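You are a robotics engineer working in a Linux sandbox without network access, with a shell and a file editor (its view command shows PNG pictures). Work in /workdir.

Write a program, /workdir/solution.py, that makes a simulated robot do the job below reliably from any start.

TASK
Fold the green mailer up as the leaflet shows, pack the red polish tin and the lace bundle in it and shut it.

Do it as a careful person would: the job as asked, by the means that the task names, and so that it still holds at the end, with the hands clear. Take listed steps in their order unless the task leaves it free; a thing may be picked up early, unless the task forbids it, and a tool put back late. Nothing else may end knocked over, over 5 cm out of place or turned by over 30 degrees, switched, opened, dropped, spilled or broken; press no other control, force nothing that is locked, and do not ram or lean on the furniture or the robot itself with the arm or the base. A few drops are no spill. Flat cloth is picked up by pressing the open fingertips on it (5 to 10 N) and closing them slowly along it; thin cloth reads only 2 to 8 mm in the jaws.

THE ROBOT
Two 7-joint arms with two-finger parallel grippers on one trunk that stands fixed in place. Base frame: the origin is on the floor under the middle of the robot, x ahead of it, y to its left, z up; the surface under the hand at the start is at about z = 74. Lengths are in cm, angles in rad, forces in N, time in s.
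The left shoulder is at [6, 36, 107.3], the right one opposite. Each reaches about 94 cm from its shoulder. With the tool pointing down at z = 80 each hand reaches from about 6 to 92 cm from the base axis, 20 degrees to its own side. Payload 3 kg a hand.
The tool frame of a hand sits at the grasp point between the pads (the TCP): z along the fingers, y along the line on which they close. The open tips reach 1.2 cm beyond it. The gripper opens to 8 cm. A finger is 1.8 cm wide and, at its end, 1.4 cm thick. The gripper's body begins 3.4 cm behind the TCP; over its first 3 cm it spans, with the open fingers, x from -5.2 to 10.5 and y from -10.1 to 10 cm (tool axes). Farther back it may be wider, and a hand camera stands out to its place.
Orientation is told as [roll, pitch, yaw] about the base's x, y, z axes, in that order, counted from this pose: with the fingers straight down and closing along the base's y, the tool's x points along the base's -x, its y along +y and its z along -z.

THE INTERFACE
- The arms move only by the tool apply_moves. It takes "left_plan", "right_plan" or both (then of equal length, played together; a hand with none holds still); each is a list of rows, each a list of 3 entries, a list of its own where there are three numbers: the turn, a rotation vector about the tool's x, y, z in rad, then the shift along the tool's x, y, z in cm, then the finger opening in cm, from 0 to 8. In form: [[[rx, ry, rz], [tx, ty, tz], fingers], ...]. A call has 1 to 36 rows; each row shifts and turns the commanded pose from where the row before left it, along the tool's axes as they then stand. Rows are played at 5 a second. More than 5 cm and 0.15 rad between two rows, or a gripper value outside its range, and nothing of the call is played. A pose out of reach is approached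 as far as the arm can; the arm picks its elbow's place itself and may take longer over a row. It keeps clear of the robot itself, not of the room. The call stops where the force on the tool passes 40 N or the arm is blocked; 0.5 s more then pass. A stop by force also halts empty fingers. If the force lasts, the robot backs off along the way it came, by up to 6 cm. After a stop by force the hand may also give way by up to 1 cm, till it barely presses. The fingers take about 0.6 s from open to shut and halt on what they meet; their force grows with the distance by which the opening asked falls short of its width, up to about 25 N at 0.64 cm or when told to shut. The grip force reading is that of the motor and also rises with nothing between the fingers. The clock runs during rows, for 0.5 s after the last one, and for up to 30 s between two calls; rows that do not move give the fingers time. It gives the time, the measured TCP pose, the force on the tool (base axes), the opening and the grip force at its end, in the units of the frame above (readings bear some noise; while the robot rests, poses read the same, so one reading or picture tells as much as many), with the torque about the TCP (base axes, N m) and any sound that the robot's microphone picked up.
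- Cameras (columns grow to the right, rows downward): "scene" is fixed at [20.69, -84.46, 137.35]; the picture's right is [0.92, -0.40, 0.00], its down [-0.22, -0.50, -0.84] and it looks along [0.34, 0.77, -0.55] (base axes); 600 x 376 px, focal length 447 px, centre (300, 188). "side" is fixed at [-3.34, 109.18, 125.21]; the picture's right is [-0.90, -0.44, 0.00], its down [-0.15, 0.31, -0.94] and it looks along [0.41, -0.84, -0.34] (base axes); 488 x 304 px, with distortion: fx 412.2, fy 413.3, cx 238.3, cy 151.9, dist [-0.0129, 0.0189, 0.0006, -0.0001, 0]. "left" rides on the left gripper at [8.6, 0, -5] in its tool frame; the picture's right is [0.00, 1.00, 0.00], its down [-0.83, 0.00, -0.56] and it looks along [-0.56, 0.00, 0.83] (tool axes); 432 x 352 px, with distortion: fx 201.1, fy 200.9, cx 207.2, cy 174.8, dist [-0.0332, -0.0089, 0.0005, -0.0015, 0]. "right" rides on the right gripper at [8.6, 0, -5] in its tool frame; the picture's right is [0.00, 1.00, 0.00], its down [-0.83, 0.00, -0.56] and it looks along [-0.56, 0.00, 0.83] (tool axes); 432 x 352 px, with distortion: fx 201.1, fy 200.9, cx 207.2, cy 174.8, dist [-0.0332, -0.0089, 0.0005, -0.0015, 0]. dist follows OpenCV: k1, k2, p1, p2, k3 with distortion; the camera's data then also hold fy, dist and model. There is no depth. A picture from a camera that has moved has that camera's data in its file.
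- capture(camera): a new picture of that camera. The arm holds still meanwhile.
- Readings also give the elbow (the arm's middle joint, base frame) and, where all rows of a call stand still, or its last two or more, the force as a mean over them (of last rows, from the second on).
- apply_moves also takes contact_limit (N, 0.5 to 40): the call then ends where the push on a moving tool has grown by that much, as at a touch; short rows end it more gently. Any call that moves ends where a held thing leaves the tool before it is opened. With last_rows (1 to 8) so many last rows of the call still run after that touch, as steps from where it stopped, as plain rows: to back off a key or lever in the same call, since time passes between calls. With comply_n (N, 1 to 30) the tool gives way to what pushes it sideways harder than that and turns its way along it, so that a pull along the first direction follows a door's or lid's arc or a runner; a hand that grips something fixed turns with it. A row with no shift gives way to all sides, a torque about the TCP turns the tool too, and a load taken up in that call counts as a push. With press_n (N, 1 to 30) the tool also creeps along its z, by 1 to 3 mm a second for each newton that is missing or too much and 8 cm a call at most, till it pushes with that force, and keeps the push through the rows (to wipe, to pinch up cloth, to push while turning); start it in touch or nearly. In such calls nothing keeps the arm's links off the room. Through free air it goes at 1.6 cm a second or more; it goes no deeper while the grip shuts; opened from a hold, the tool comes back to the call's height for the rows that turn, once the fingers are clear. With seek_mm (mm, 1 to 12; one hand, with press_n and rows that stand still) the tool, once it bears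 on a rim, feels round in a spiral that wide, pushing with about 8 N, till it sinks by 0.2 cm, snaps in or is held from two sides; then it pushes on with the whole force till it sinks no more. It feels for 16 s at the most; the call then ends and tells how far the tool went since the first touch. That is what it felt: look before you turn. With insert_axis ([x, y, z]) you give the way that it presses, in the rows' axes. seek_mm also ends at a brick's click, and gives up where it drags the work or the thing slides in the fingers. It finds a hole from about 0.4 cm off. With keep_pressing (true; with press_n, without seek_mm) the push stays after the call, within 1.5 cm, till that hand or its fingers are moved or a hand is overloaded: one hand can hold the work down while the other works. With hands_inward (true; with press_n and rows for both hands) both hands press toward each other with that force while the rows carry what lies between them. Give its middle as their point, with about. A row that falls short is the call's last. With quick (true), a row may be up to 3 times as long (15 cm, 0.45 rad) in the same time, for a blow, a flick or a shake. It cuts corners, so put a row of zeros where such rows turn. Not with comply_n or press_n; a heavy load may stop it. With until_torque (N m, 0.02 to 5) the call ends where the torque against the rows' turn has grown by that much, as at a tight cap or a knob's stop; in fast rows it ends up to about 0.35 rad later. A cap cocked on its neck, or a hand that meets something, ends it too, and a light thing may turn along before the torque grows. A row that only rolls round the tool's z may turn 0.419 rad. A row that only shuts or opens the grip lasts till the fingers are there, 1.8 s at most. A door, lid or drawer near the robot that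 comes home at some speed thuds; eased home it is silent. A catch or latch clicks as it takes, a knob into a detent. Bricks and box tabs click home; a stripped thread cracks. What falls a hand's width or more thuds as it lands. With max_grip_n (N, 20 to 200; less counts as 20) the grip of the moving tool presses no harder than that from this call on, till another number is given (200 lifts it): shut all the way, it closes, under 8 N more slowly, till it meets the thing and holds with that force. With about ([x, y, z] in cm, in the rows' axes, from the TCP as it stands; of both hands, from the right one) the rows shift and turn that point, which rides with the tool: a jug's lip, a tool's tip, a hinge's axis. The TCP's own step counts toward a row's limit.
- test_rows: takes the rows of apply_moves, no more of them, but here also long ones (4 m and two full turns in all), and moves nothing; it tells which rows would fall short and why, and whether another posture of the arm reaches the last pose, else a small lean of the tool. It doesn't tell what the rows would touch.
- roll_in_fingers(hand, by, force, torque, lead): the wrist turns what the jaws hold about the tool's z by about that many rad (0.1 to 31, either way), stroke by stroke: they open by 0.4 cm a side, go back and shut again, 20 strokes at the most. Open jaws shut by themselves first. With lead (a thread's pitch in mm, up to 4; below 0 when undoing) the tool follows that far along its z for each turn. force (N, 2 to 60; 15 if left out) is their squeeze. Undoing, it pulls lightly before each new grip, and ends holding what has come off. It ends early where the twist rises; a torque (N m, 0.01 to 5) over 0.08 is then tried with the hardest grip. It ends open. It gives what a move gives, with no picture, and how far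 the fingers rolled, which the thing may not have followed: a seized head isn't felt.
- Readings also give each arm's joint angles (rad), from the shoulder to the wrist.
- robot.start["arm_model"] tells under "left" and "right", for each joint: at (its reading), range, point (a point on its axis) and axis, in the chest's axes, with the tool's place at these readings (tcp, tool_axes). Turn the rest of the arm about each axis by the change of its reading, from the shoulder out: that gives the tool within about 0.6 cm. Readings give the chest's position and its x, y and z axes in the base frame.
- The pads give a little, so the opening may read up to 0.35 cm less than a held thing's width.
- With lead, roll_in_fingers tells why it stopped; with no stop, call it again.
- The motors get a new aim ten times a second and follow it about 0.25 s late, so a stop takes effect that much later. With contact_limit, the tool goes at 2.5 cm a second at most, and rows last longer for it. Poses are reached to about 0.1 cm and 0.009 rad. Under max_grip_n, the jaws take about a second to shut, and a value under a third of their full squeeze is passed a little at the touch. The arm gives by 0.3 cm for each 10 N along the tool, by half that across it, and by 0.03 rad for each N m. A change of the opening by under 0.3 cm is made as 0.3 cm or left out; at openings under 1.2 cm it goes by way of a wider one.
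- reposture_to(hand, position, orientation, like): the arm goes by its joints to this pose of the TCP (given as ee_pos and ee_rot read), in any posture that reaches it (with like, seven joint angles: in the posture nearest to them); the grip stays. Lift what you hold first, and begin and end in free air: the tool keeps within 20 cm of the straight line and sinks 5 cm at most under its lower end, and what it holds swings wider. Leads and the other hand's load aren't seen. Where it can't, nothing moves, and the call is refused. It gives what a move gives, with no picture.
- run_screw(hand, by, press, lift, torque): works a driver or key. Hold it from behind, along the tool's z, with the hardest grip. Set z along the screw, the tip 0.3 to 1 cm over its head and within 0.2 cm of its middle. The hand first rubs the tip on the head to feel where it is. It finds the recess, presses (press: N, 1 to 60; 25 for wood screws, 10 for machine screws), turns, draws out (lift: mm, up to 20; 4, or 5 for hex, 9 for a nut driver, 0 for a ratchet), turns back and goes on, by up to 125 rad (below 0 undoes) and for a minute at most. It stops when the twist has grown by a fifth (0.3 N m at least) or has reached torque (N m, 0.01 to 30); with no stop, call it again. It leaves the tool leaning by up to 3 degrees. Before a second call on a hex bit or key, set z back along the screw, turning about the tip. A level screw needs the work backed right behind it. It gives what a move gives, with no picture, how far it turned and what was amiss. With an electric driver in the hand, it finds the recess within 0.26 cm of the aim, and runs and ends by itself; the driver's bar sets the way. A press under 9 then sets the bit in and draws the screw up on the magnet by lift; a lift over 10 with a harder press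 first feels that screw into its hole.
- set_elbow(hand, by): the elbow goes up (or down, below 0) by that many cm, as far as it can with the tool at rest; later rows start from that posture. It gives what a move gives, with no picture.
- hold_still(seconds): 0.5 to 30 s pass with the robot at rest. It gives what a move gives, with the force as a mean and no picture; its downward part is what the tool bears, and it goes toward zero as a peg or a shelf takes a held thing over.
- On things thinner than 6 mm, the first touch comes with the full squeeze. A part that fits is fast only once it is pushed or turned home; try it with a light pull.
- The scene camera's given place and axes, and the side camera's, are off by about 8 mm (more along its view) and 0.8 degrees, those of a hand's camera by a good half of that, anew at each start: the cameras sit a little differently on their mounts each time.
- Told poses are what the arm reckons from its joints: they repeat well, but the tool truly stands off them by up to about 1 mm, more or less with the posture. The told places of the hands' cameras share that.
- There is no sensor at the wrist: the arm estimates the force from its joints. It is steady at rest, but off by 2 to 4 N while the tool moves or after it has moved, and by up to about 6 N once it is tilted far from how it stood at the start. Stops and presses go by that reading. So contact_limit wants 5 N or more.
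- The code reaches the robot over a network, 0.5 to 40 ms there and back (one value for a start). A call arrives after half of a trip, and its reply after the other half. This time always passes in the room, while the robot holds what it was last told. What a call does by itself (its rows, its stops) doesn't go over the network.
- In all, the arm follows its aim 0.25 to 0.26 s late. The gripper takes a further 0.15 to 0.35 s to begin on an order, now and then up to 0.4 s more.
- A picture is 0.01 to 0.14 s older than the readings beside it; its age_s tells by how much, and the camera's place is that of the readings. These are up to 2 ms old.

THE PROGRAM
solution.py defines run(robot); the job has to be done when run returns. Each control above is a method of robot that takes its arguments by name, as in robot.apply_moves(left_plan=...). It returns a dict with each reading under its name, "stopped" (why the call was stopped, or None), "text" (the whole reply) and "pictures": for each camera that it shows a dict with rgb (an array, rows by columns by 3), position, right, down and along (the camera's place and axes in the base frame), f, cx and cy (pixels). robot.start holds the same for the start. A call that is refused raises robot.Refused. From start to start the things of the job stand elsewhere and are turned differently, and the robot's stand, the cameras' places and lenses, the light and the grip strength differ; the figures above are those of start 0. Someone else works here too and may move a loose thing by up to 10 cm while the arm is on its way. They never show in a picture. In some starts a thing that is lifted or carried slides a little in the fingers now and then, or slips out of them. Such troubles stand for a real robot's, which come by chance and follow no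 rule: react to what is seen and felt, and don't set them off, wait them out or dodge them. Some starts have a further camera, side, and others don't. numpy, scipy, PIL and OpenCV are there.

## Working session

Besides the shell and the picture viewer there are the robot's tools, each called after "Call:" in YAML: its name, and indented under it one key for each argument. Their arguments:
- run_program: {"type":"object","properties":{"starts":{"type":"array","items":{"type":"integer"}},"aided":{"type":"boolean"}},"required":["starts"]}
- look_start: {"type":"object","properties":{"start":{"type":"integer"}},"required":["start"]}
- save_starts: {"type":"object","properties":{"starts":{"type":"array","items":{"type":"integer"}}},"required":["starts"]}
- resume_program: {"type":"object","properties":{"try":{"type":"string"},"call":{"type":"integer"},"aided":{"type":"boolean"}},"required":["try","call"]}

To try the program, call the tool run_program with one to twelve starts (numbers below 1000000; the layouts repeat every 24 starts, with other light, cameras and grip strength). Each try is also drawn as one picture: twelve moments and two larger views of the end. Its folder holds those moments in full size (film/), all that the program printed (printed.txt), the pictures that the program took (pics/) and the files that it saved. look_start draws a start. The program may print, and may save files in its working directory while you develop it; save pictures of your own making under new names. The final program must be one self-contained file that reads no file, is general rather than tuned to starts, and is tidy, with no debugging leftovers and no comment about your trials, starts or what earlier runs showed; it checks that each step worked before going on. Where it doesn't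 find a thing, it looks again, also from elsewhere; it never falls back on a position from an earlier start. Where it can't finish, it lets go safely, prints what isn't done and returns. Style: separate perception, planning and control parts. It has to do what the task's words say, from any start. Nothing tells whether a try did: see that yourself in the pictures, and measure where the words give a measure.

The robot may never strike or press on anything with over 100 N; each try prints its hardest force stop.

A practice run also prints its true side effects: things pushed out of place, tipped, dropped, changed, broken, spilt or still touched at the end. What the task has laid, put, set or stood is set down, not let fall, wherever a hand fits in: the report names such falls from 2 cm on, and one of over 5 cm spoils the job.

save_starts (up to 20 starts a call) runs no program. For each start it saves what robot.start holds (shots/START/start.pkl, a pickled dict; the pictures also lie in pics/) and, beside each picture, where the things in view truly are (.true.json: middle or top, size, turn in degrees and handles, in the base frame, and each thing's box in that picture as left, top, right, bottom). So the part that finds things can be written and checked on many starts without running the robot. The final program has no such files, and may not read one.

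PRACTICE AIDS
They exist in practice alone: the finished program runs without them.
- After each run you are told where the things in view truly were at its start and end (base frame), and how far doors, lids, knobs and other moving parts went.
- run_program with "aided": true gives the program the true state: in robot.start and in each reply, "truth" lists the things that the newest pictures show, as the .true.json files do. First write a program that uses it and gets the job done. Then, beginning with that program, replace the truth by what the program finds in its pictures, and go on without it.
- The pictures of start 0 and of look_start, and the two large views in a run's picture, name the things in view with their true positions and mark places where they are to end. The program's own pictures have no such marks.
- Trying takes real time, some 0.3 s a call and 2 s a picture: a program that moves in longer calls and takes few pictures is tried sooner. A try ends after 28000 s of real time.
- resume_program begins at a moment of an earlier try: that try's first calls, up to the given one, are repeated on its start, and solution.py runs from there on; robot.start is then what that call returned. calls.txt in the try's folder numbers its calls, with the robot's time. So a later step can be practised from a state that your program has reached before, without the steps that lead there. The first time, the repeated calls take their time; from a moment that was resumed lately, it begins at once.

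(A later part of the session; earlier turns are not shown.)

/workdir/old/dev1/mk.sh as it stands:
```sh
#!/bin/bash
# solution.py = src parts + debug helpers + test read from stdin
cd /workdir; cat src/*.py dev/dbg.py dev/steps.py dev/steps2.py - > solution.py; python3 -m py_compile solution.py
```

View /workdir/runs/103_start1004/film.png

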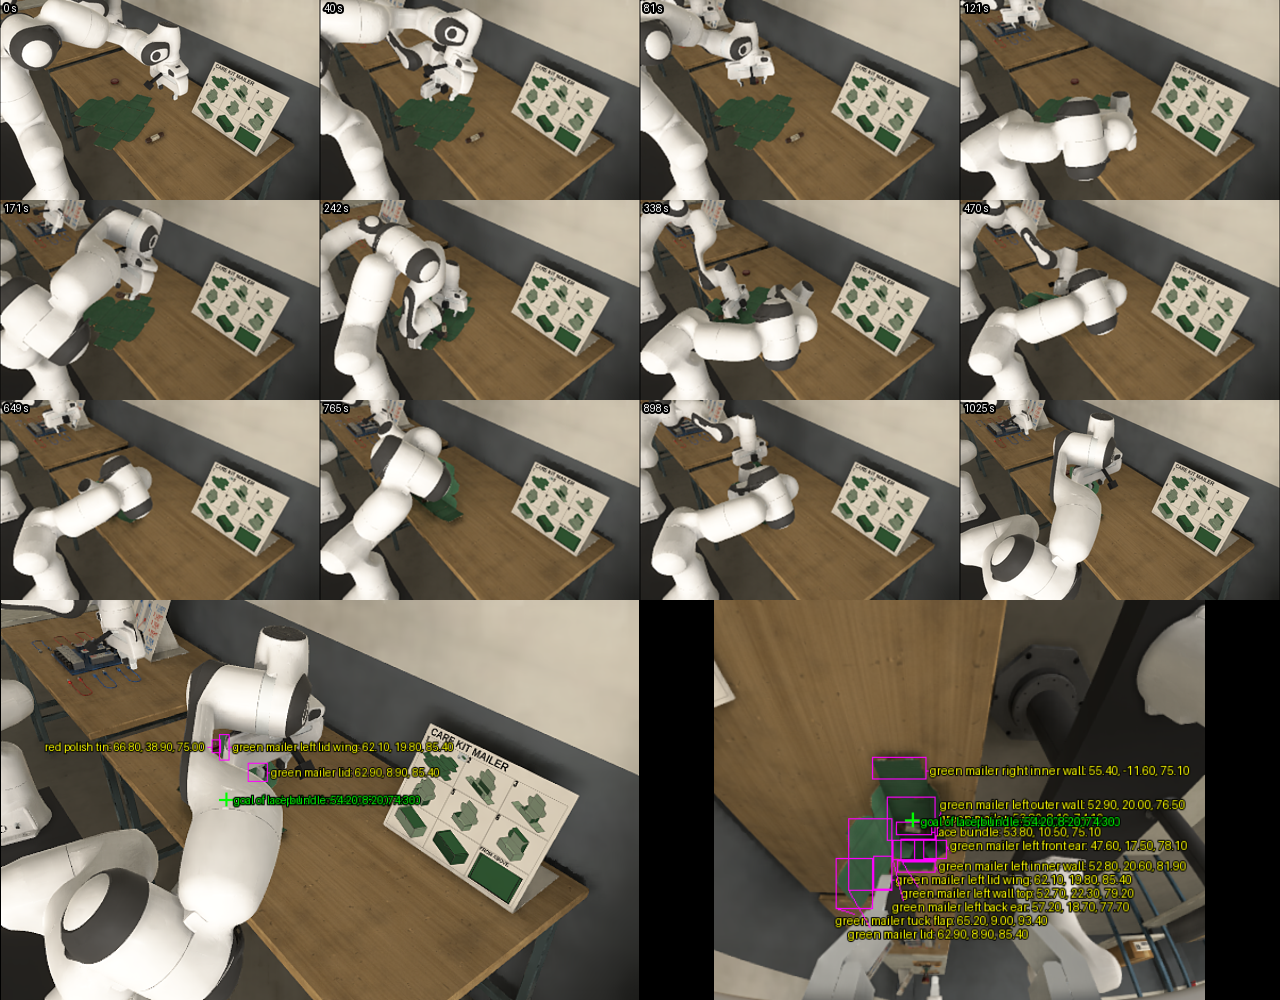

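```bash
cd /workdir && md5sum solution.py && wc -l src/* && cat dev/mk.sh && cat dev/st.sh
```

```text
903e6a7bd4222db8247bb052126d5070  solution.py
   200 src/a_base.py
    57 src/b_model.py
    28 src/c_site.py
   329 src/c_zeyes.py
   111 src/d_arm.py
   285 src/e_fold.py
   302 src/f_place.py
   144 src/g_hands.py
   651 src/h_job.py
  2107 total
#!/bin/bash
# solution.py = src parts + dev files named as args + test read from stdin
cd /workdir; F=""; for f in "$@"; do F="$F dev/$f.py"; done; cat src/*.py $F - > solution.py
if [ -n "$F" ]; then sed -i 's/^        require(wrong < 0.3/        self.wrong = wrong; require(wrong < 0.3/; s/^        area = 10.0/        self.area = area = 10.0/; s/^        return np.sum(picture.foreign\[space\] > 0) >/        self.share = np.mean(picture.foreign[space] > 0); return np.sum(picture.foreign[space] > 0) >/' solution.py; fi
python3 -m py_compile solution.py
#!/bin/bash
# prints a STATE line for resuming: st.sh RUNDIRPREFIX CALL
python3 -c "
import base64,glob
f=sorted(glob.glob('/workdir/runs/$1*/state_$2.pkl'))[-1]
print('STATE=pickle.loads(base64.b64decode(%r))'%base64.b64encode(open(f,'rb').read()))"
```

```bash
cd /workdir && cat src/h_job*
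```

```text
# =============================================================================== control: the job

class Job:
    """The steps of the job. Each takes hold as it needs to, so that it can be tried again."""

    TRIES = 5

    def __init__(self, robot):
        self.hands = Hands(robot)
        self.eyes = Eyes(robot)
        self.planner, self.places = None, {}
        self.holding = {LEFT: None, RIGHT: None}
        self.handle_ways = []
        self.packed, self.trail = [], []

    @property
    def box(self):
        return self.eyes.box

    def angle(self, name):
        return self.eyes.angles[name]

    def steps(self):
        """(what it achieves, how to do it, whether it is done)"""
        steps = [
            ("find the things", self.survey, lambda: self.planner),
            ("break the back crease", self.stroke_back_wall, lambda: self.angle(BACK) > 15),
            ("raise the front wall", self.raise_front_wall, lambda: self.angle(FRONT) > 35),
            ("raise the back wall", self.raise_back_wall, lambda: self.angle(BACK) > 78)]
        for side in (1, -1):
            steps += [(f"fold the {HAND_ON[side]} ears in", lambda s=side: self.fold_ears(s),
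                       lambda s=side: min(self.angle(FRONT_EAR[s]), self.angle(BACK_EAR[s])) > 60),
                      (f"lock the {HAND_ON[side]} wall", lambda s=side: self.fold_side(s),
                       lambda s=side: self.angle(OUTER[s]) > 83)]
        steps += [(f"pack the {name}", lambda n=name: self.pack(n), lambda n=name: n in self.packed)
                  for name in (LACE, TIN)]
        steps += [("fold the tuck flap", self.fold_flap, lambda: self.angle(FLAP) > 35)]
        steps += [(f"fold the {HAND_ON[side]} wing", lambda s=side: self.fold_wing(s),
                   lambda s=side: self.angle(WING[s]) > 86) for side in (1, -1)]
        return steps + [("shut the lid", self.shut_lid, lambda: self.angle(TOP) > 72),
                        ("press the lid home", self.press_lid, lambda: self.angle(TOP) > 86)]

    def run(self):
        steps = self.steps()
        for i, (goal, action, done) in enumerate(steps):
            if not self.achieve(goal, action, done):
                print("Not done:", ", ".join(step[0] for step in steps[i:]))
                break
        else:
            print("The mailer is folded, packed and shut.")
        self.let_go()

    def achieve(self, goal, action, done):
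        for _ in range(self.TRIES):
            try:
                action()
                if done():
                    return True
                print(f"Trying to {goal}: it did not hold.")
            except Failure as failure:
                print(f"Trying to {goal}: {failure}.")
                self.let_go()
        return False

    # ------------------------------------------------------------------------- looking and holding

    def shoot(self, hand):
        return self.eyes.shoot(hand, self.hands.opening(hand))

    def view(self, hand, pose):
        self.hands.fly(hand, [pose])
        self.hands.move(hand, pose, 4.5)
        return self.shoot(hand)

    def views(self, hand, poses):
        """Pictures from those of some poses that the hand can get to."""
        for pose in poses:
            try:
                yield self.view(hand, pose)
            except Failure:
                self.hands.park(hand)

    def measure(self, *doubtful):
        pictures = [self.shoot(hand) for hand in OTHER]
        self.eyes.track(pictures, doubtful)
        return pictures

    def look(self, hand, *doubtful, pose=None):
        """Measures the mailer with a free hand at a pose, or at its usual place of view."""
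        self.hands.fly(hand, [pose or viewing(self.box, hand, 6.0 * (self.angle(BACK) < 60))])
        return self.measure(*doubtful)

    def survey(self):
        eyes, close = self.eyes, []
        self.let_go()
        wide = [picture for hand in OTHER for picture in self.views(hand, overviews(hand)[1::-1])]
        eyes.find_site(wide)
        eyes.find_mailer(wide)
        planner = Planner(self.hands.arm, eyes.site)
        for hand in OTHER:
            self.hands.park(OTHER[hand])
            poses = [pose for pose in calibration_views(self.box, hand) if planner.ease([(hand, [pose])]) > 0.1]
            close += itertools.islice(self.views(hand, poses), 5)
        require(eyes.calibrate(close + wide), "the views of the blank do not agree")
        eyes.find_site(wide)
        for name in (TIN, LACE):
            if not eyes.find(name, wide + close):
                self.search(name)
        planner, place, self.places = Planner(self.hands.arm, eyes.site), self.box, {}
        for stage in STAGES:
            place = self.places[stage] = planner.place(stage, place)
        self.planner = planner

    def release(self, hand):
        """Opens a hand a little, draws it back and parks it."""
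        if self.holding[hand] in WIDTH:
            self.put_back(hand)
        hands, least = self.hands, 6.0 if self.holding[hand] in ("blank", "handle") else 3.0
        self.holding[hand] = None
        if hands.aim[hand].hull()[:, 2].min() < OVERHEAD - 3.0:
            pose = hands.aim[hand].opened(np.clip(hands.opening(hand) + 0.7, least, 8.0))
            hands.play(hand, [pose] * 3 + [pose.backed(4.5)], 1.0)
        hands.park(hand)

    def let_go(self):
        for hand in sorted(OTHER, key=lambda hand: self.holding[hand] is not None):
            self.release(hand)

    def take(self, hand, grip, what, further, opening=4.0):
        """Comes astride a standing panel along the fingers and pinches it, in a posture that suits a further path."""
        hands, (ready, astride) = self.hands, approach(grip, opening)
        hands.fly(hand, [ready, astride], further)
        hands.move(hand, ready)
        hands.move(hand, astride, 1.0)
        hands.pinch(hand, grip, what)

    def bear_on(self, hand, pose, newtons):
        """Holds the flat blank down with the finger tips."""
        self.hands.move(hand, pose.raised(0.8), 1.0)
        self.hands.tare(hand)
        self.hands.move(hand, pose, 0.2)
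        self.hands.press(hand, newtons)
        self.holding[hand] = "base"

    def drag(self, hand, frames):
        """Slides the mailer through some frames by what the hand holds of it."""
        box, grip = self.box, self.hands.aim[hand]
        if frames and box.distance(frames[-1], 25.0) > 1.5:
            self.hands.park(OTHER[hand])
            path = [box.carried(grip.raised(0.4), frame) for frame in [box] + frames]
            self.hands.move(hand, path + [box.carried(grip, frames[-1])], 1.5, 4.0)
            self.eyes.box = frames[-1]
            self.hands.check_hold(hand, "mailer")

    def drag_to(self, hand, stage):
        self.drag(hand, self.planner.route(self.box, self.places[stage], self.eyes.angles))

    # --------------------------------------------------------------------------- front and back walls

    def hold_handle(self, stage):
        """Has the right hand hold the blank by its right inner wall, at the place for a stage."""
        for _ in range(7):
            if self.holding[RIGHT] == "handle":
                return self.drag_to(RIGHT, stage)
            self.let_go()
            self.look(LEFT if self.box.origin[1] > 0 else RIGHT, INNER[1], INNER[-1])
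            way, route = self.planner.next_haul(self.box, self.places[stage], self.eyes.angles, self.handle_ways)
            self.make_room(stage, route, way)
            self.handle_ways.append(way)
            last = way[:3] == HOLDS[0] and route[-1].distance(self.places[stage]) < 0.1
            further = [HandleFold(frame, *way[1:]).grip for frame in route]
            self.take_handle(further + last * front_work(self.places["front"])[0][1], *way)
            self.handle_ways.remove(way)
            self.drag(way[0], route)
            if last:
                self.holding[RIGHT] = "handle"
        raise Failure("the blank did not get to its place")

    def take_handle(self, further, hand, side, *cameras):
        hands, holder = self.hands, OTHER[hand]
        fold = HandleFold(self.box, side, *cameras)
        hands.park(hand)
        hands.fly(holder, [fold.holder], afresh=True)
        hands.fly(hand, [fold.start, fold.grip], further)
        hands.move(hand, fold.start.raised(12.0))
        for _ in range(3):
            hands.move(holder, fold.holder.raised(2.5))
            seen = self.box
            self.measure()
            require(self.box.distance(seen) < 3.0, "the blank has been moved")
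            fold = HandleFold(self.box, side, *cameras)
            if self.box.distance(seen) < 0.5:
                break
        self.bear_on(holder, fold.holder, 14.0)
        self.measure()
        fold = HandleFold(self.box, side, *cameras)
        if panel_faces(self.eyes.angles)[INNER[side]][1, :, 2].max() < 1.3:
            self.lift_edge(hand, fold)
        else:
            hands.move(hand, fold.hook[0])
            hands.move(hand, fold.hook[1:], 0.6)
        hands.move(hand, fold.close, 0.7)
        hands.press(holder, 7.0)
        hands.pinch(hand, fold.grip, INNER[side])
        self.holding[hand] = "blank"
        self.eyes.expect({OUTER[side]: 5, RIDGE[side]: 18, INNER[side]: 30})
        hands.move(holder, hands.aim[holder].backed(5.0))
        self.release(holder)

    def lift_edge(self, hand, fold):
        """The first stroke finds the edge and leaves it ajar; the second gets the pad under it."""
        hands = self.hands
        hands.move(hand, fold.start, 1.5)
        hands.tare(hand)
        hands.move(hand, [fold.at(0.9, 0.3), fold.at(0.9, -0.28), fold.at(0.9, -0.28)], 0.15)
        table = fold.cut.felt(hands.measured(hand), 8.0)[1]
        for floor, push in ((table - 0.08, 0.4), (table - 0.18, 0.5), (table - 0.22, 0.9)):
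            hands.move(hand, [fold.at(0.9, floor), fold.at(-push, floor)], 0.2)
            hands.move(hand, [fold.at(-push - 0.05, 0.6), fold.at(-push - 0.2, 1.5)], 0.4)
            edge = fold.cut.felt(hands.measured(hand), 8.0)[0] - fold.EDGE
            caught = edge > -push - 0.08 or abs(self.box.rot[:, 1] @ hands.force(hand)) > 3.0
            hands.move(hand, [fold.at(edge + 0.8 if caught else 0.9, up) for up in (1.5, floor)], 0.5)
            if caught:
                break
        hands.press(OTHER[hand], 20.0)
        hands.move(hand, fold.at(edge - 0.18, floor), 0.2)
        if abs(self.box.rot[:, 1] @ hands.force(hand)) < 4.5:       # too light for the pad to grip
            edge -= 0.12
            hands.move(hand, fold.at(edge - 0.18, floor), 0.2)
        hands.move(hand, [pose.shifted(edge * fold.cut.box.rot @ fold.cut.out) for pose in fold.rise], 0.5)

    def stroke_back_wall(self):
        """Tilts the blank so that a pad gets under the tuck flap, and swings lid and back wall up once."""
        hands = self.hands
        self.hold_handle("stroke")
        self.look(LEFT)
        fold, grip = BackFold(self.box), hands.aim[RIGHT]
        hands.fly(LEFT, [fold.start] + fold.stroke)
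        hands.move(LEFT, [fold.start.raised(3.0), fold.start], 2.5)
        hands.tare(RIGHT)
        hands.move(RIGHT, fold.tilt(grip), 0.7, 2.0)
        hands.move(LEFT, fold.stroke[0], 0.7)
        hands.move(RIGHT, grip, 0.4, 1.5)
        hands.press(RIGHT, 15.0, 2.0)
        hands.move(LEFT, fold.stroke[1:], 1.5)
        hands.move(LEFT, fold.unhook, 2.0)
        hands.move(RIGHT, grip)
        hands.bearing[RIGHT] = 0.0
        self.eyes.expect({BACK: 33})
        self.look(LEFT, BACK)

    def raise_front_wall(self):
        hands = self.hands
        self.hold_handle("front")
        self.look(LEFT)
        fold, grip = FrontFold(self.box), hands.aim[RIGHT]
        hands.fly(LEFT, fold.path(), [FrontFold(self.places["back"]).at(60)])
        hands.move(RIGHT, [fold.tilt(grip, deg) for deg in range(6, fold.TILT + 1, 6)], 1.0, 3.0)
        try:
            hands.move(LEFT, fold.approach[0])
            hands.move(LEFT, fold.approach[1], 1.0)
            hands.pinch(LEFT, fold.catch, FRONT)
        except Failure:
            self.release(LEFT)
            hands.move(RIGHT, [fold.tilt(grip, deg) for deg in range(fold.TILT, -1, -6)], 1.0, 3.0)
            raise
        hands.move(RIGHT, fold.retreat(hands.aim[RIGHT]), 2.0)
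        self.holding = {LEFT: FRONT, RIGHT: None}
        hands.move(LEFT, fold.lower, 1.0)
        hands.move(LEFT, fold.fold + fold.fold[-2::-1] + [fold.at(60)])
        self.eyes.expect({FRONT: 57, OUTER[-1]: 2, RIDGE[-1]: 11, INNER[-1]: 23})
        self.drag_to(LEFT, "back")
        free = hands.aim[LEFT].opened(4.0)
        hands.move(LEFT, [free] * 3 + [free.backed(5.0)])
        self.holding[LEFT] = None
        self.look(LEFT, FRONT)

    def raise_back_wall(self):
        """Presses the back wall far over, so that it springs back to upright."""
        hands = self.hands
        self.look(LEFT, BACK)
        holder = BackFold(self.box).holder
        hands.fly(RIGHT, [holder])
        hands.move(RIGHT, holder.raised(5.0))
        self.bear_on(RIGHT, holder, 16.0)
        self.eyes.expect({OUTER[-1]: 0, RIDGE[-1]: 0, INNER[-1]: 0})
        self.measure()
        fold = BackFold(self.box)
        begin = self.angle(BACK) + 0.7 * self.angle(TOP) - 13.0
        path, swing, slide = fold.path(begin), fold.swing(begin), fold.slide()
        hands.fly(LEFT, path)
        hands.move(LEFT, path[0])
        hands.tare(LEFT)
        self.eyes.expect({BACK: 90})
        hands.move(LEFT, swing, 2.0)
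        hands.move(LEFT, slide, 1.2)
        for deg in (*range(144, 160, 5), *range(162, 185, 2)):
            if hands.play(LEFT, fold.push(fold.PRESS, deg), 0.25) or np.linalg.norm(hands.force(LEFT)) > 34.0:
                break
            if fold.angle_felt(hands.measured(LEFT)) > 160.0:
                break
        hands.move(LEFT, [fold.push(fold.PRESS, back) for back in range(deg - 8, 132, -8)] + slide[-1:], 0.7)
        hands.move(LEFT, slide[::-1] + [fold.push(fold.LEVER - 1.8, deg) for deg in range(126, 66, -6)]
                   + [fold.push(fold.LEVER + 3.0, 70)])
        hands.move(RIGHT, hands.aim[RIGHT].backed(8.0), 2.0)
        self.release(RIGHT)
        self.eyes.expect({BACK_EAR[1]: -25, BACK_EAR[-1]: -25, RIDGE[-1]: 6, INNER[-1]: 8})
        self.look(LEFT, BACK)

    # ------------------------------------------------------------------------------------ side walls

    def hold_front(self, hand, stage):
        """Has a hand hold the front wall upright, at the place for a stage."""
        hands = self.hands
        if self.holding[hand] != FRONT:
            self.let_go()
            self.look(hand, FRONT)
            if stage in HAND_ON:
                self.make_room(stage)
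            deg = min(self.angle(FRONT), 90.0)
            upright = [front_grip(self.box, hand, at) for at in np.linspace(deg, 90.0, 5)]
            self.take(hand, upright[0], FRONT, upright + [front_grip(self.places[stage], hand)])
            self.holding[hand] = FRONT
            hands.move(hand, upright)
< truncated lines 325-352 >
...angle(BACK) < 86.5 - harder:
                goal = nudge(15.2 + harder if lid > 92.0 else 5.0 - harder)
                self.hands.fly(hand, [astride, goal])
                self.hands.move(hand, [astride, goal, nudge(10.0)], 1.0)
                self.eyes.expect({BACK: 88})
                self.look(hand, BACK)

    def look_at_side(self, hand):
        """A side wall stays upright only when it is locked, and then hides its other parts."""
        side = SIDE_OF[hand]
        pictures = self.look(hand, OUTER[side])
        if self.angle(OUTER[side]) > 75.0:
            self.eyes.angles.update({crease[side]: 90.0 for crease in (RIDGE, INNER, FRONT_EAR, BACK_EAR)})
        else:
            if self.angle(RIDGE[side]) > 80.0:
                self.eyes.expect({RIDGE[side]: 18, INNER[side]: 75})
            self.eyes.track(pictures, (OUTER[side], RIDGE[side], INNER[side]))

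    def fold_side(self, side):
        hands, hand, holder = self.hands, HAND_ON[side], HAND_ON[-side]
        creases = OUTER[side], RIDGE[side], INNER[side]
        self.hold_front(holder, side)
        self.look_at_side(hand)
        self.right_back_wall(hand)
        fold = SideFold(self.box, side)
        wall, ridge, inner = (self.angle(crease) for crease in creases)
        if ridge + inner > 70.0:
            scoop = fold.scoop(wall)
            hands.fly(hand, scoop + fold.roll)
            hands.move(hand, scoop[0])
            hands.move(hand, scoop[1:], 0.7)
        else:
            if wall < 15.0:
                self.take_side(hand, fold)
            else:
                self.take(hand, fold.pinch(0.2, wall + ridge + inner, wall, ridge), INNER[side], fold.path())
            self.eyes.expect(dict(zip(creases, (22, 10, 35))))
            hands.move(hand, fold.lift(wall * (wall >= 15.0)), 1.5)
            hands.check_hold(hand, INNER[side])
            hands.move(hand, fold.bend + fold.straddle, 0.6)
        self.eyes.expect(dict(zip(creases, (30, 18, 75))))
        hands.move(hand, [pose for pose in fold.roll for _ in range(3)], 0.4)
        self.lock_side(hand, fold.clamp)
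        self.eyes.expect({name: 90 for name in (*creases, BACK)})
        self.look_at_side(hand)

    def take_side(self, hand, fold):
        """Tilts the box so that a pad gets under its flat side, pinches the inner wall and creases it."""
        hands, side, holder = self.hands, SIDE_OF[hand], OTHER[hand]
        grip = hands.aim[holder]
        hands.fly(hand, fold.path())
        hands.move(hand, [fold.hook[0].raised(3.0), fold.hook[0]], 2.5)
        pivot, tilt = (SIDE_EDGE, 8.0) if side > 0 else (BASE_Y + AXIS, 11.0)
        hands.move(holder, self.box.tilted(grip, 90 * side, -pivot, tilt), 1.0, 3.0)
        hands.move(hand, fold.hook[1], 1.0)
        hands.move(holder, grip, 1.0, 3.0)
        hands.move(hand, fold.close, 1.0)
        hands.pinch(hand, fold.grip, INNER[side])
        hands.move(hand, fold.crease, 1.0)

    def lock_side(self, hand, clamp):
        """Squeezes the rolled wall flat and presses it down with the palm until its tabs click."""
        hands = self.hands
        hands.clicked = False
        for _ in range(6):
            hands.move(hand, [clamp.opened(1.5)] + [clamp.opened(0.0)] * 6, 0.3)
            require(hands.opening(hand) > 2.5 * CARD, "the wall did not roll over")
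            hands.move(hand, [clamp] * 5)
            hands.tare(hand)
            hands.bear_down(hand, clamp, 30.0, until_click=True)
            if hands.clicked:
                break
            if clamp.p[2] - hands.measured(hand).p[2] < 0.25:       # the pads stuck before the palm got there
                clamp = clamp.opened(clamp.opening + 0.04)
            hands.play(hand, [hands.aim[hand].opened(2.0)] * 3)
            hands.move(hand, clamp.opened(2.0), 0.3)
        hands.play(hand, [hands.aim[hand].opened(3.0)] * 4)
        hands.bear_down(hand, clamp, 32.0)
        hands.move(hand, [clamp.opened(3.0).raised(height) for height in (0.0, 4.5)], 1.0)

    # ------------------------------------------------------------------------------------ loose things

    def make_room(self, stage, route=(), way=None):
        """Sets the tin and the lace bundle aside if they lie in the way of a route, this stage or a later one."""
        stages = list(self.places)
        ahead = {later: self.places[later] for later in stages[stages.index(stage):-1]}
        busy = self.planner.busy_points([self.box, *route], ahead, self.eyes.angles, way)
        for name in (LACE, TIN):
            if np.linalg.norm(busy - self.eyes.things[name].origin[:2], axis=1).min() < RADIUS[name] + 2.5:
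                self.set_aside(name, busy, self.places["packing"])

    def obstacles(self, name):
        """Points of the mailer and of the other loose thing, which a hand must not meet as it takes a thing."""
        rings = [place.world([(*polar((0, 0), RADIUS[other], deg), 2.0) for deg in range(0, 360, 30)])
                 for other, place in self.eyes.things.items() if other != name and other not in self.packed]
        return np.vstack([footprint(self.box, self.eyes.angles, 8)] + rings)

    def set_aside(self, name, busy, box):
        """Moves a loose thing clear of some points, to where it can be packed into a box at this place."""
        things, obstacles = self.eyes.things, self.obstacles(name)
        spot = self.planner.parking(name, things[name], np.vstack([busy, obstacles[:, :2]]), box, obstacles)
        hand = self.pick(name, lambda hand, grip: parking_way(spot, grip), False)
        self.carry(hand, parking_way(spot, self.hands.aim[hand])[:-1])
        self.set_down(hand, self.hands.aim[hand].raised(0.1 - CARRIED), 1.5)
        things[name] = Frame(*spot[:2], things[name].heading)
        self.find(name, hand)
        self.hands.park(hand)

    def find(self, name, hand):
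        """Measures a loose thing with a hand's camera; if it isn't there, looks for it from several places."""
        if not self.eyes.find(name, [self.shoot(hand)]):
            self.search(name)

    def search(self, name):
        self.let_go()
        for hand in sorted(OTHER, key=lambda hand: (hand == LEFT) != (name == TIN)):
            self.hands.park(OTHER[hand])
            if any(self.eyes.find(name, [picture]) for picture in self.views(hand, overviews(hand))):
                return
        raise Failure(f"the {name} is nowhere to be seen")

    def pick(self, name, way, packing):
        """Grips a loose thing where it is seen at the last moment, with a hand that can take it along a way."""
        hands, things = self.hands, self.eyes.things
        for _ in range(5):
            place = things[name]
            _, hand, style = self.planner.transfer(name, place, way, packing, self.obstacles(name))
            require(hand, f"neither hand can move the {name}")
            grip = grasp(name, place, *style)
            hands.park(OTHER[hand])
            hands.fly(hand, [grip.raised(9.0), grip] + way(hand, grip))
            for height, step, leeway in ((9.0, 4.0, 2.5), (3.0, 2.0, 1.0), (3.0, 2.0, 0.5), (0.0, 0.5, 0.6)):
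                stopped = hands.play(hand, grip.raised(height), step, **({} if height else {"contact_limit": 10.0}))
                seen = not stopped and self.eyes.find(name, [self.shoot(hand)])
                if stopped or (height and not seen) or things[name].distance(place, 3.0) > leeway:
                    break
                place, grip = things[name], grasp(name, things[name], *style)
            else:
                hands.move(hand, [grip] + [grip.opened(0.0)] * 3, max_grip_n=20.0)
                self.holding[hand], self.trail = name, [hands.aim[hand]]
                if self.has_thing(hand):
                    return hand
                self.holding[hand] = None
                hands.set_fingers(hand, grip.opening, max_grip_n=200.0)
            hands.rise(hand)
            self.find(name, hand)
        raise Failure(f"the {name} could not be gripped")

    def has_thing(self, hand):
        return abs(self.hands.opening(hand) - WIDTH[self.holding[hand]]) < 0.8

    def carry(self, hand, path):
        for pose in path:
            why = self.hands.play(hand, pose.opened(0.0), 2.0, 6.0, despite_loss=False)
            require(self.has_thing(hand), f"the {self.holding[hand]} slipped out of the fingers")
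            require(not why, f"the {hand} hand was stopped: {why}")
            self.trail.append(self.hands.aim[hand])

    def set_down(self, hand, pose, leeway):
        """Lowers what the hand holds until it touches, and lets go if that is near enough to a pose."""
        hands, name = self.hands, self.holding[hand]
        hands.play(hand, pose.opened(0.0), 0.4, contact_limit=12.0)
        require(hands.aim[hand].p[2] - pose.p[2] < leeway, f"the {name} met something on its way down")
        free, grip = hands.aim[hand].opened(WIDTH[name] + 0.7), self.trail[0]
        self.holding[hand] = None
        hands.play(hand, [free] * 4, max_grip_n=200.0)
        for _ in range(6):
            hands.play(hand, free.raised(max(grip.p[2] + 3.2 - free.p[2], 0.0)), 1.0)
            if not self.eyes.came_along(name, self.shoot(hand), grip, hands.aim[hand]):
                break
            hands.play(hand, [free, free.raised(0.5)] * 3 + [free], 1.0)       # it clings to a pad: shake it off
        hands.play(hand, free.raised(8.0), 1.0)

    def put_back(self, hand):
        """Returns a loose thing along the way that it came."""
        if self.has_thing(hand):
            self.hands.play(hand, self.trail[:0:-1], 2.0, 6.0)
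            self.set_down(hand, self.trail[0].raised(0.1), np.inf)
        self.hands.play(hand, [self.hands.aim[hand]], max_grip_n=200.0)

    def look_inside(self):
        """How many things lie in the box, and on which side of it."""
        self.let_go()
        picture = self.view(LEFT, inside_view(self.box))
        self.eyes.track([picture, self.shoot(RIGHT)])
        return self.eyes.contents(picture)

    def get_at(self, name, way):
        """Sees to it that a hand can take a thing along a way: draws the box back from it, or moves it a little."""
        place = self.eyes.things[name]
        if self.planner.transfer(name, place, way, True, self.obstacles(name))[0] > 0.1:
            return
        if crowds(self.box, place.origin):
            self.places["packing"] = self.planner.place("packing", self.box, [place.origin])
            self.hold_front(LEFT if self.box.local(place.origin)[1] < 0.0 else RIGHT, "packing")
            self.look_inside()
        if self.planner.transfer(name, place, way, True, self.obstacles(name))[0] < 0.1:
            self.set_aside(name, surroundings(self.box)[:, :2], self.box)

    def pack(self, name):
        if self.holding[LEFT] == FRONT:
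            self.drag_to(LEFT, "packing")
        count, taken = self.look_inside()
        if count <= len(self.packed):
            offset = OFFSET[name]

            def way(hand, grip):
                return packing_way(self.box, name, -taken or SIDE_OF[hand], grip, offset)

            self.get_at(name, way)
            hand = self.pick(name, way, True)
            grip = self.hands.aim[hand]
            self.carry(hand, way(hand, grip)[:-3])
            here = self.hands.aim[hand]
            held = self.eyes.find(name, [self.shoot(hand)], here.p[2] - grip.p[2], remember=False)
            if held:
                offset = np.clip((here.p - held.origin) @ here.rot[:, 0], offset - 1.0, offset + 1.0)
            self.carry(hand, way(hand, grip)[-3:-2])
            self.measure()
            self.carry(hand, way(hand, grip)[-3:-1])
            self.set_down(hand, way(hand, grip)[-1], 0.7)
            count, _ = self.look_inside()
        if count > len(self.packed):
            self.packed.append(name)

    # --------------------------------------------------------------------------------------------- lid

    def hold_side(self, hand):
        if self.holding[hand] != "side":
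            self.let_go()
            self.look(hand)
            self.take(hand, side_grip(self.box, hand), "side wall", [side_grip(self.places["closing"], hand)], 3.5)
            self.holding[hand] = "side"
        self.drag_to(hand, "closing")

    def fold_flap(self):
        hands = self.hands
        self.hold_side(RIGHT)
        self.look(LEFT, FLAP)
        begin = self.angle(FLAP)
        grip = flap_grip(self.box, self.angle(BACK) - 90.0 + self.angle(TOP), begin)
        fold = [flap_grip(self.box, 0.0, deg) for deg in np.arange(108.0, begin, -8.0)[::-1]]
        self.take(LEFT, grip, FLAP, fold)
        self.eyes.expect({FLAP: 50})
        hands.move(LEFT, fold, 1.0, 8.0)
        hands.move(LEFT, fold[:-9:-1])
        free = hands.aim[LEFT].opened(4.0)
        hands.move(LEFT, [free] * 3 + [free.backed(9.0)])
        self.look(LEFT, FLAP)

    def fold_wing(self, side):
        hands, hand = self.hands, HAND_ON[side]
        self.hold_side(OTHER[hand])
        self.look(hand, WING[side])
        push, straddle, squeeze = wing_fold(self.box, side)
        hands.fly(hand, push + straddle + squeeze)
        hands.move(hand, push[0])
        self.eyes.expect({WING[side]: 95})
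        hands.move(hand, push[1:] + straddle, 0.7)
        hands.move(hand, [pose for pose in squeeze for _ in range(3)], 0.5)
        hands.move(hand, squeeze[-2::-1] + straddle[-1:], 0.7)
        hands.move(hand, straddle[-1].backed(6.0))
        self.look(hand, WING[side])

    def shut_lid(self):
        hands = self.hands
        self.let_go()
        self.look(LEFT, TOP)
        steer, lower = lid_tuck(self.box, self.angle(BACK) - 90.0 + self.angle(TOP))
        hands.fly(LEFT, steer + lower)
        hands.move(LEFT, steer[0])
        hands.tare(LEFT)
        self.eyes.expect({TOP: 90, FLAP: 90, WING[1]: 90, WING[-1]: 90})
        hands.move(LEFT, [pose for pose in steer[1:] for _ in range(2)], 0.6)
        hands.move(LEFT, lower, 0.4)
        self.feel_lid(lower[-1], 18.0)

    def press_lid(self):
        """If the lid stands ajar, presses on it right over the flap."""
        if self.angle(TOP) < 88.0:
            pose = lid_tuck(self.box)[1][-1].shifted(self.box.rot @ (-5.0, 0.0, 10.0 * cos(self.angle(TOP))))
            self.hands.fly(LEFT, [pose])
            self.hands.move(LEFT, pose.raised(1.6))
            self.hands.tare(LEFT)
            self.hands.move(LEFT, pose.raised(0.6), 0.3)
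            self.feel_lid(pose, 30.0)

    def feel_lid(self, pose, newtons):
        """Bears on the lid, feels how low it goes and looks whether it stays there."""
        self.hands.bear_down(LEFT, pose, newtons)
        felt = lid_felt(self.box, self.hands.measured(LEFT))
        self.eyes.expect({TOP: felt})
        self.hands.move(LEFT, self.hands.aim[LEFT].raised(1.5), 0.3)
        self.look(LEFT, TOP)
        if self.angle(TOP) > felt - 9.0:        # only a wide gap shows in the box's outline
            self.eyes.expect({TOP: felt})


def run(robot):
    Job(robot).run()
```

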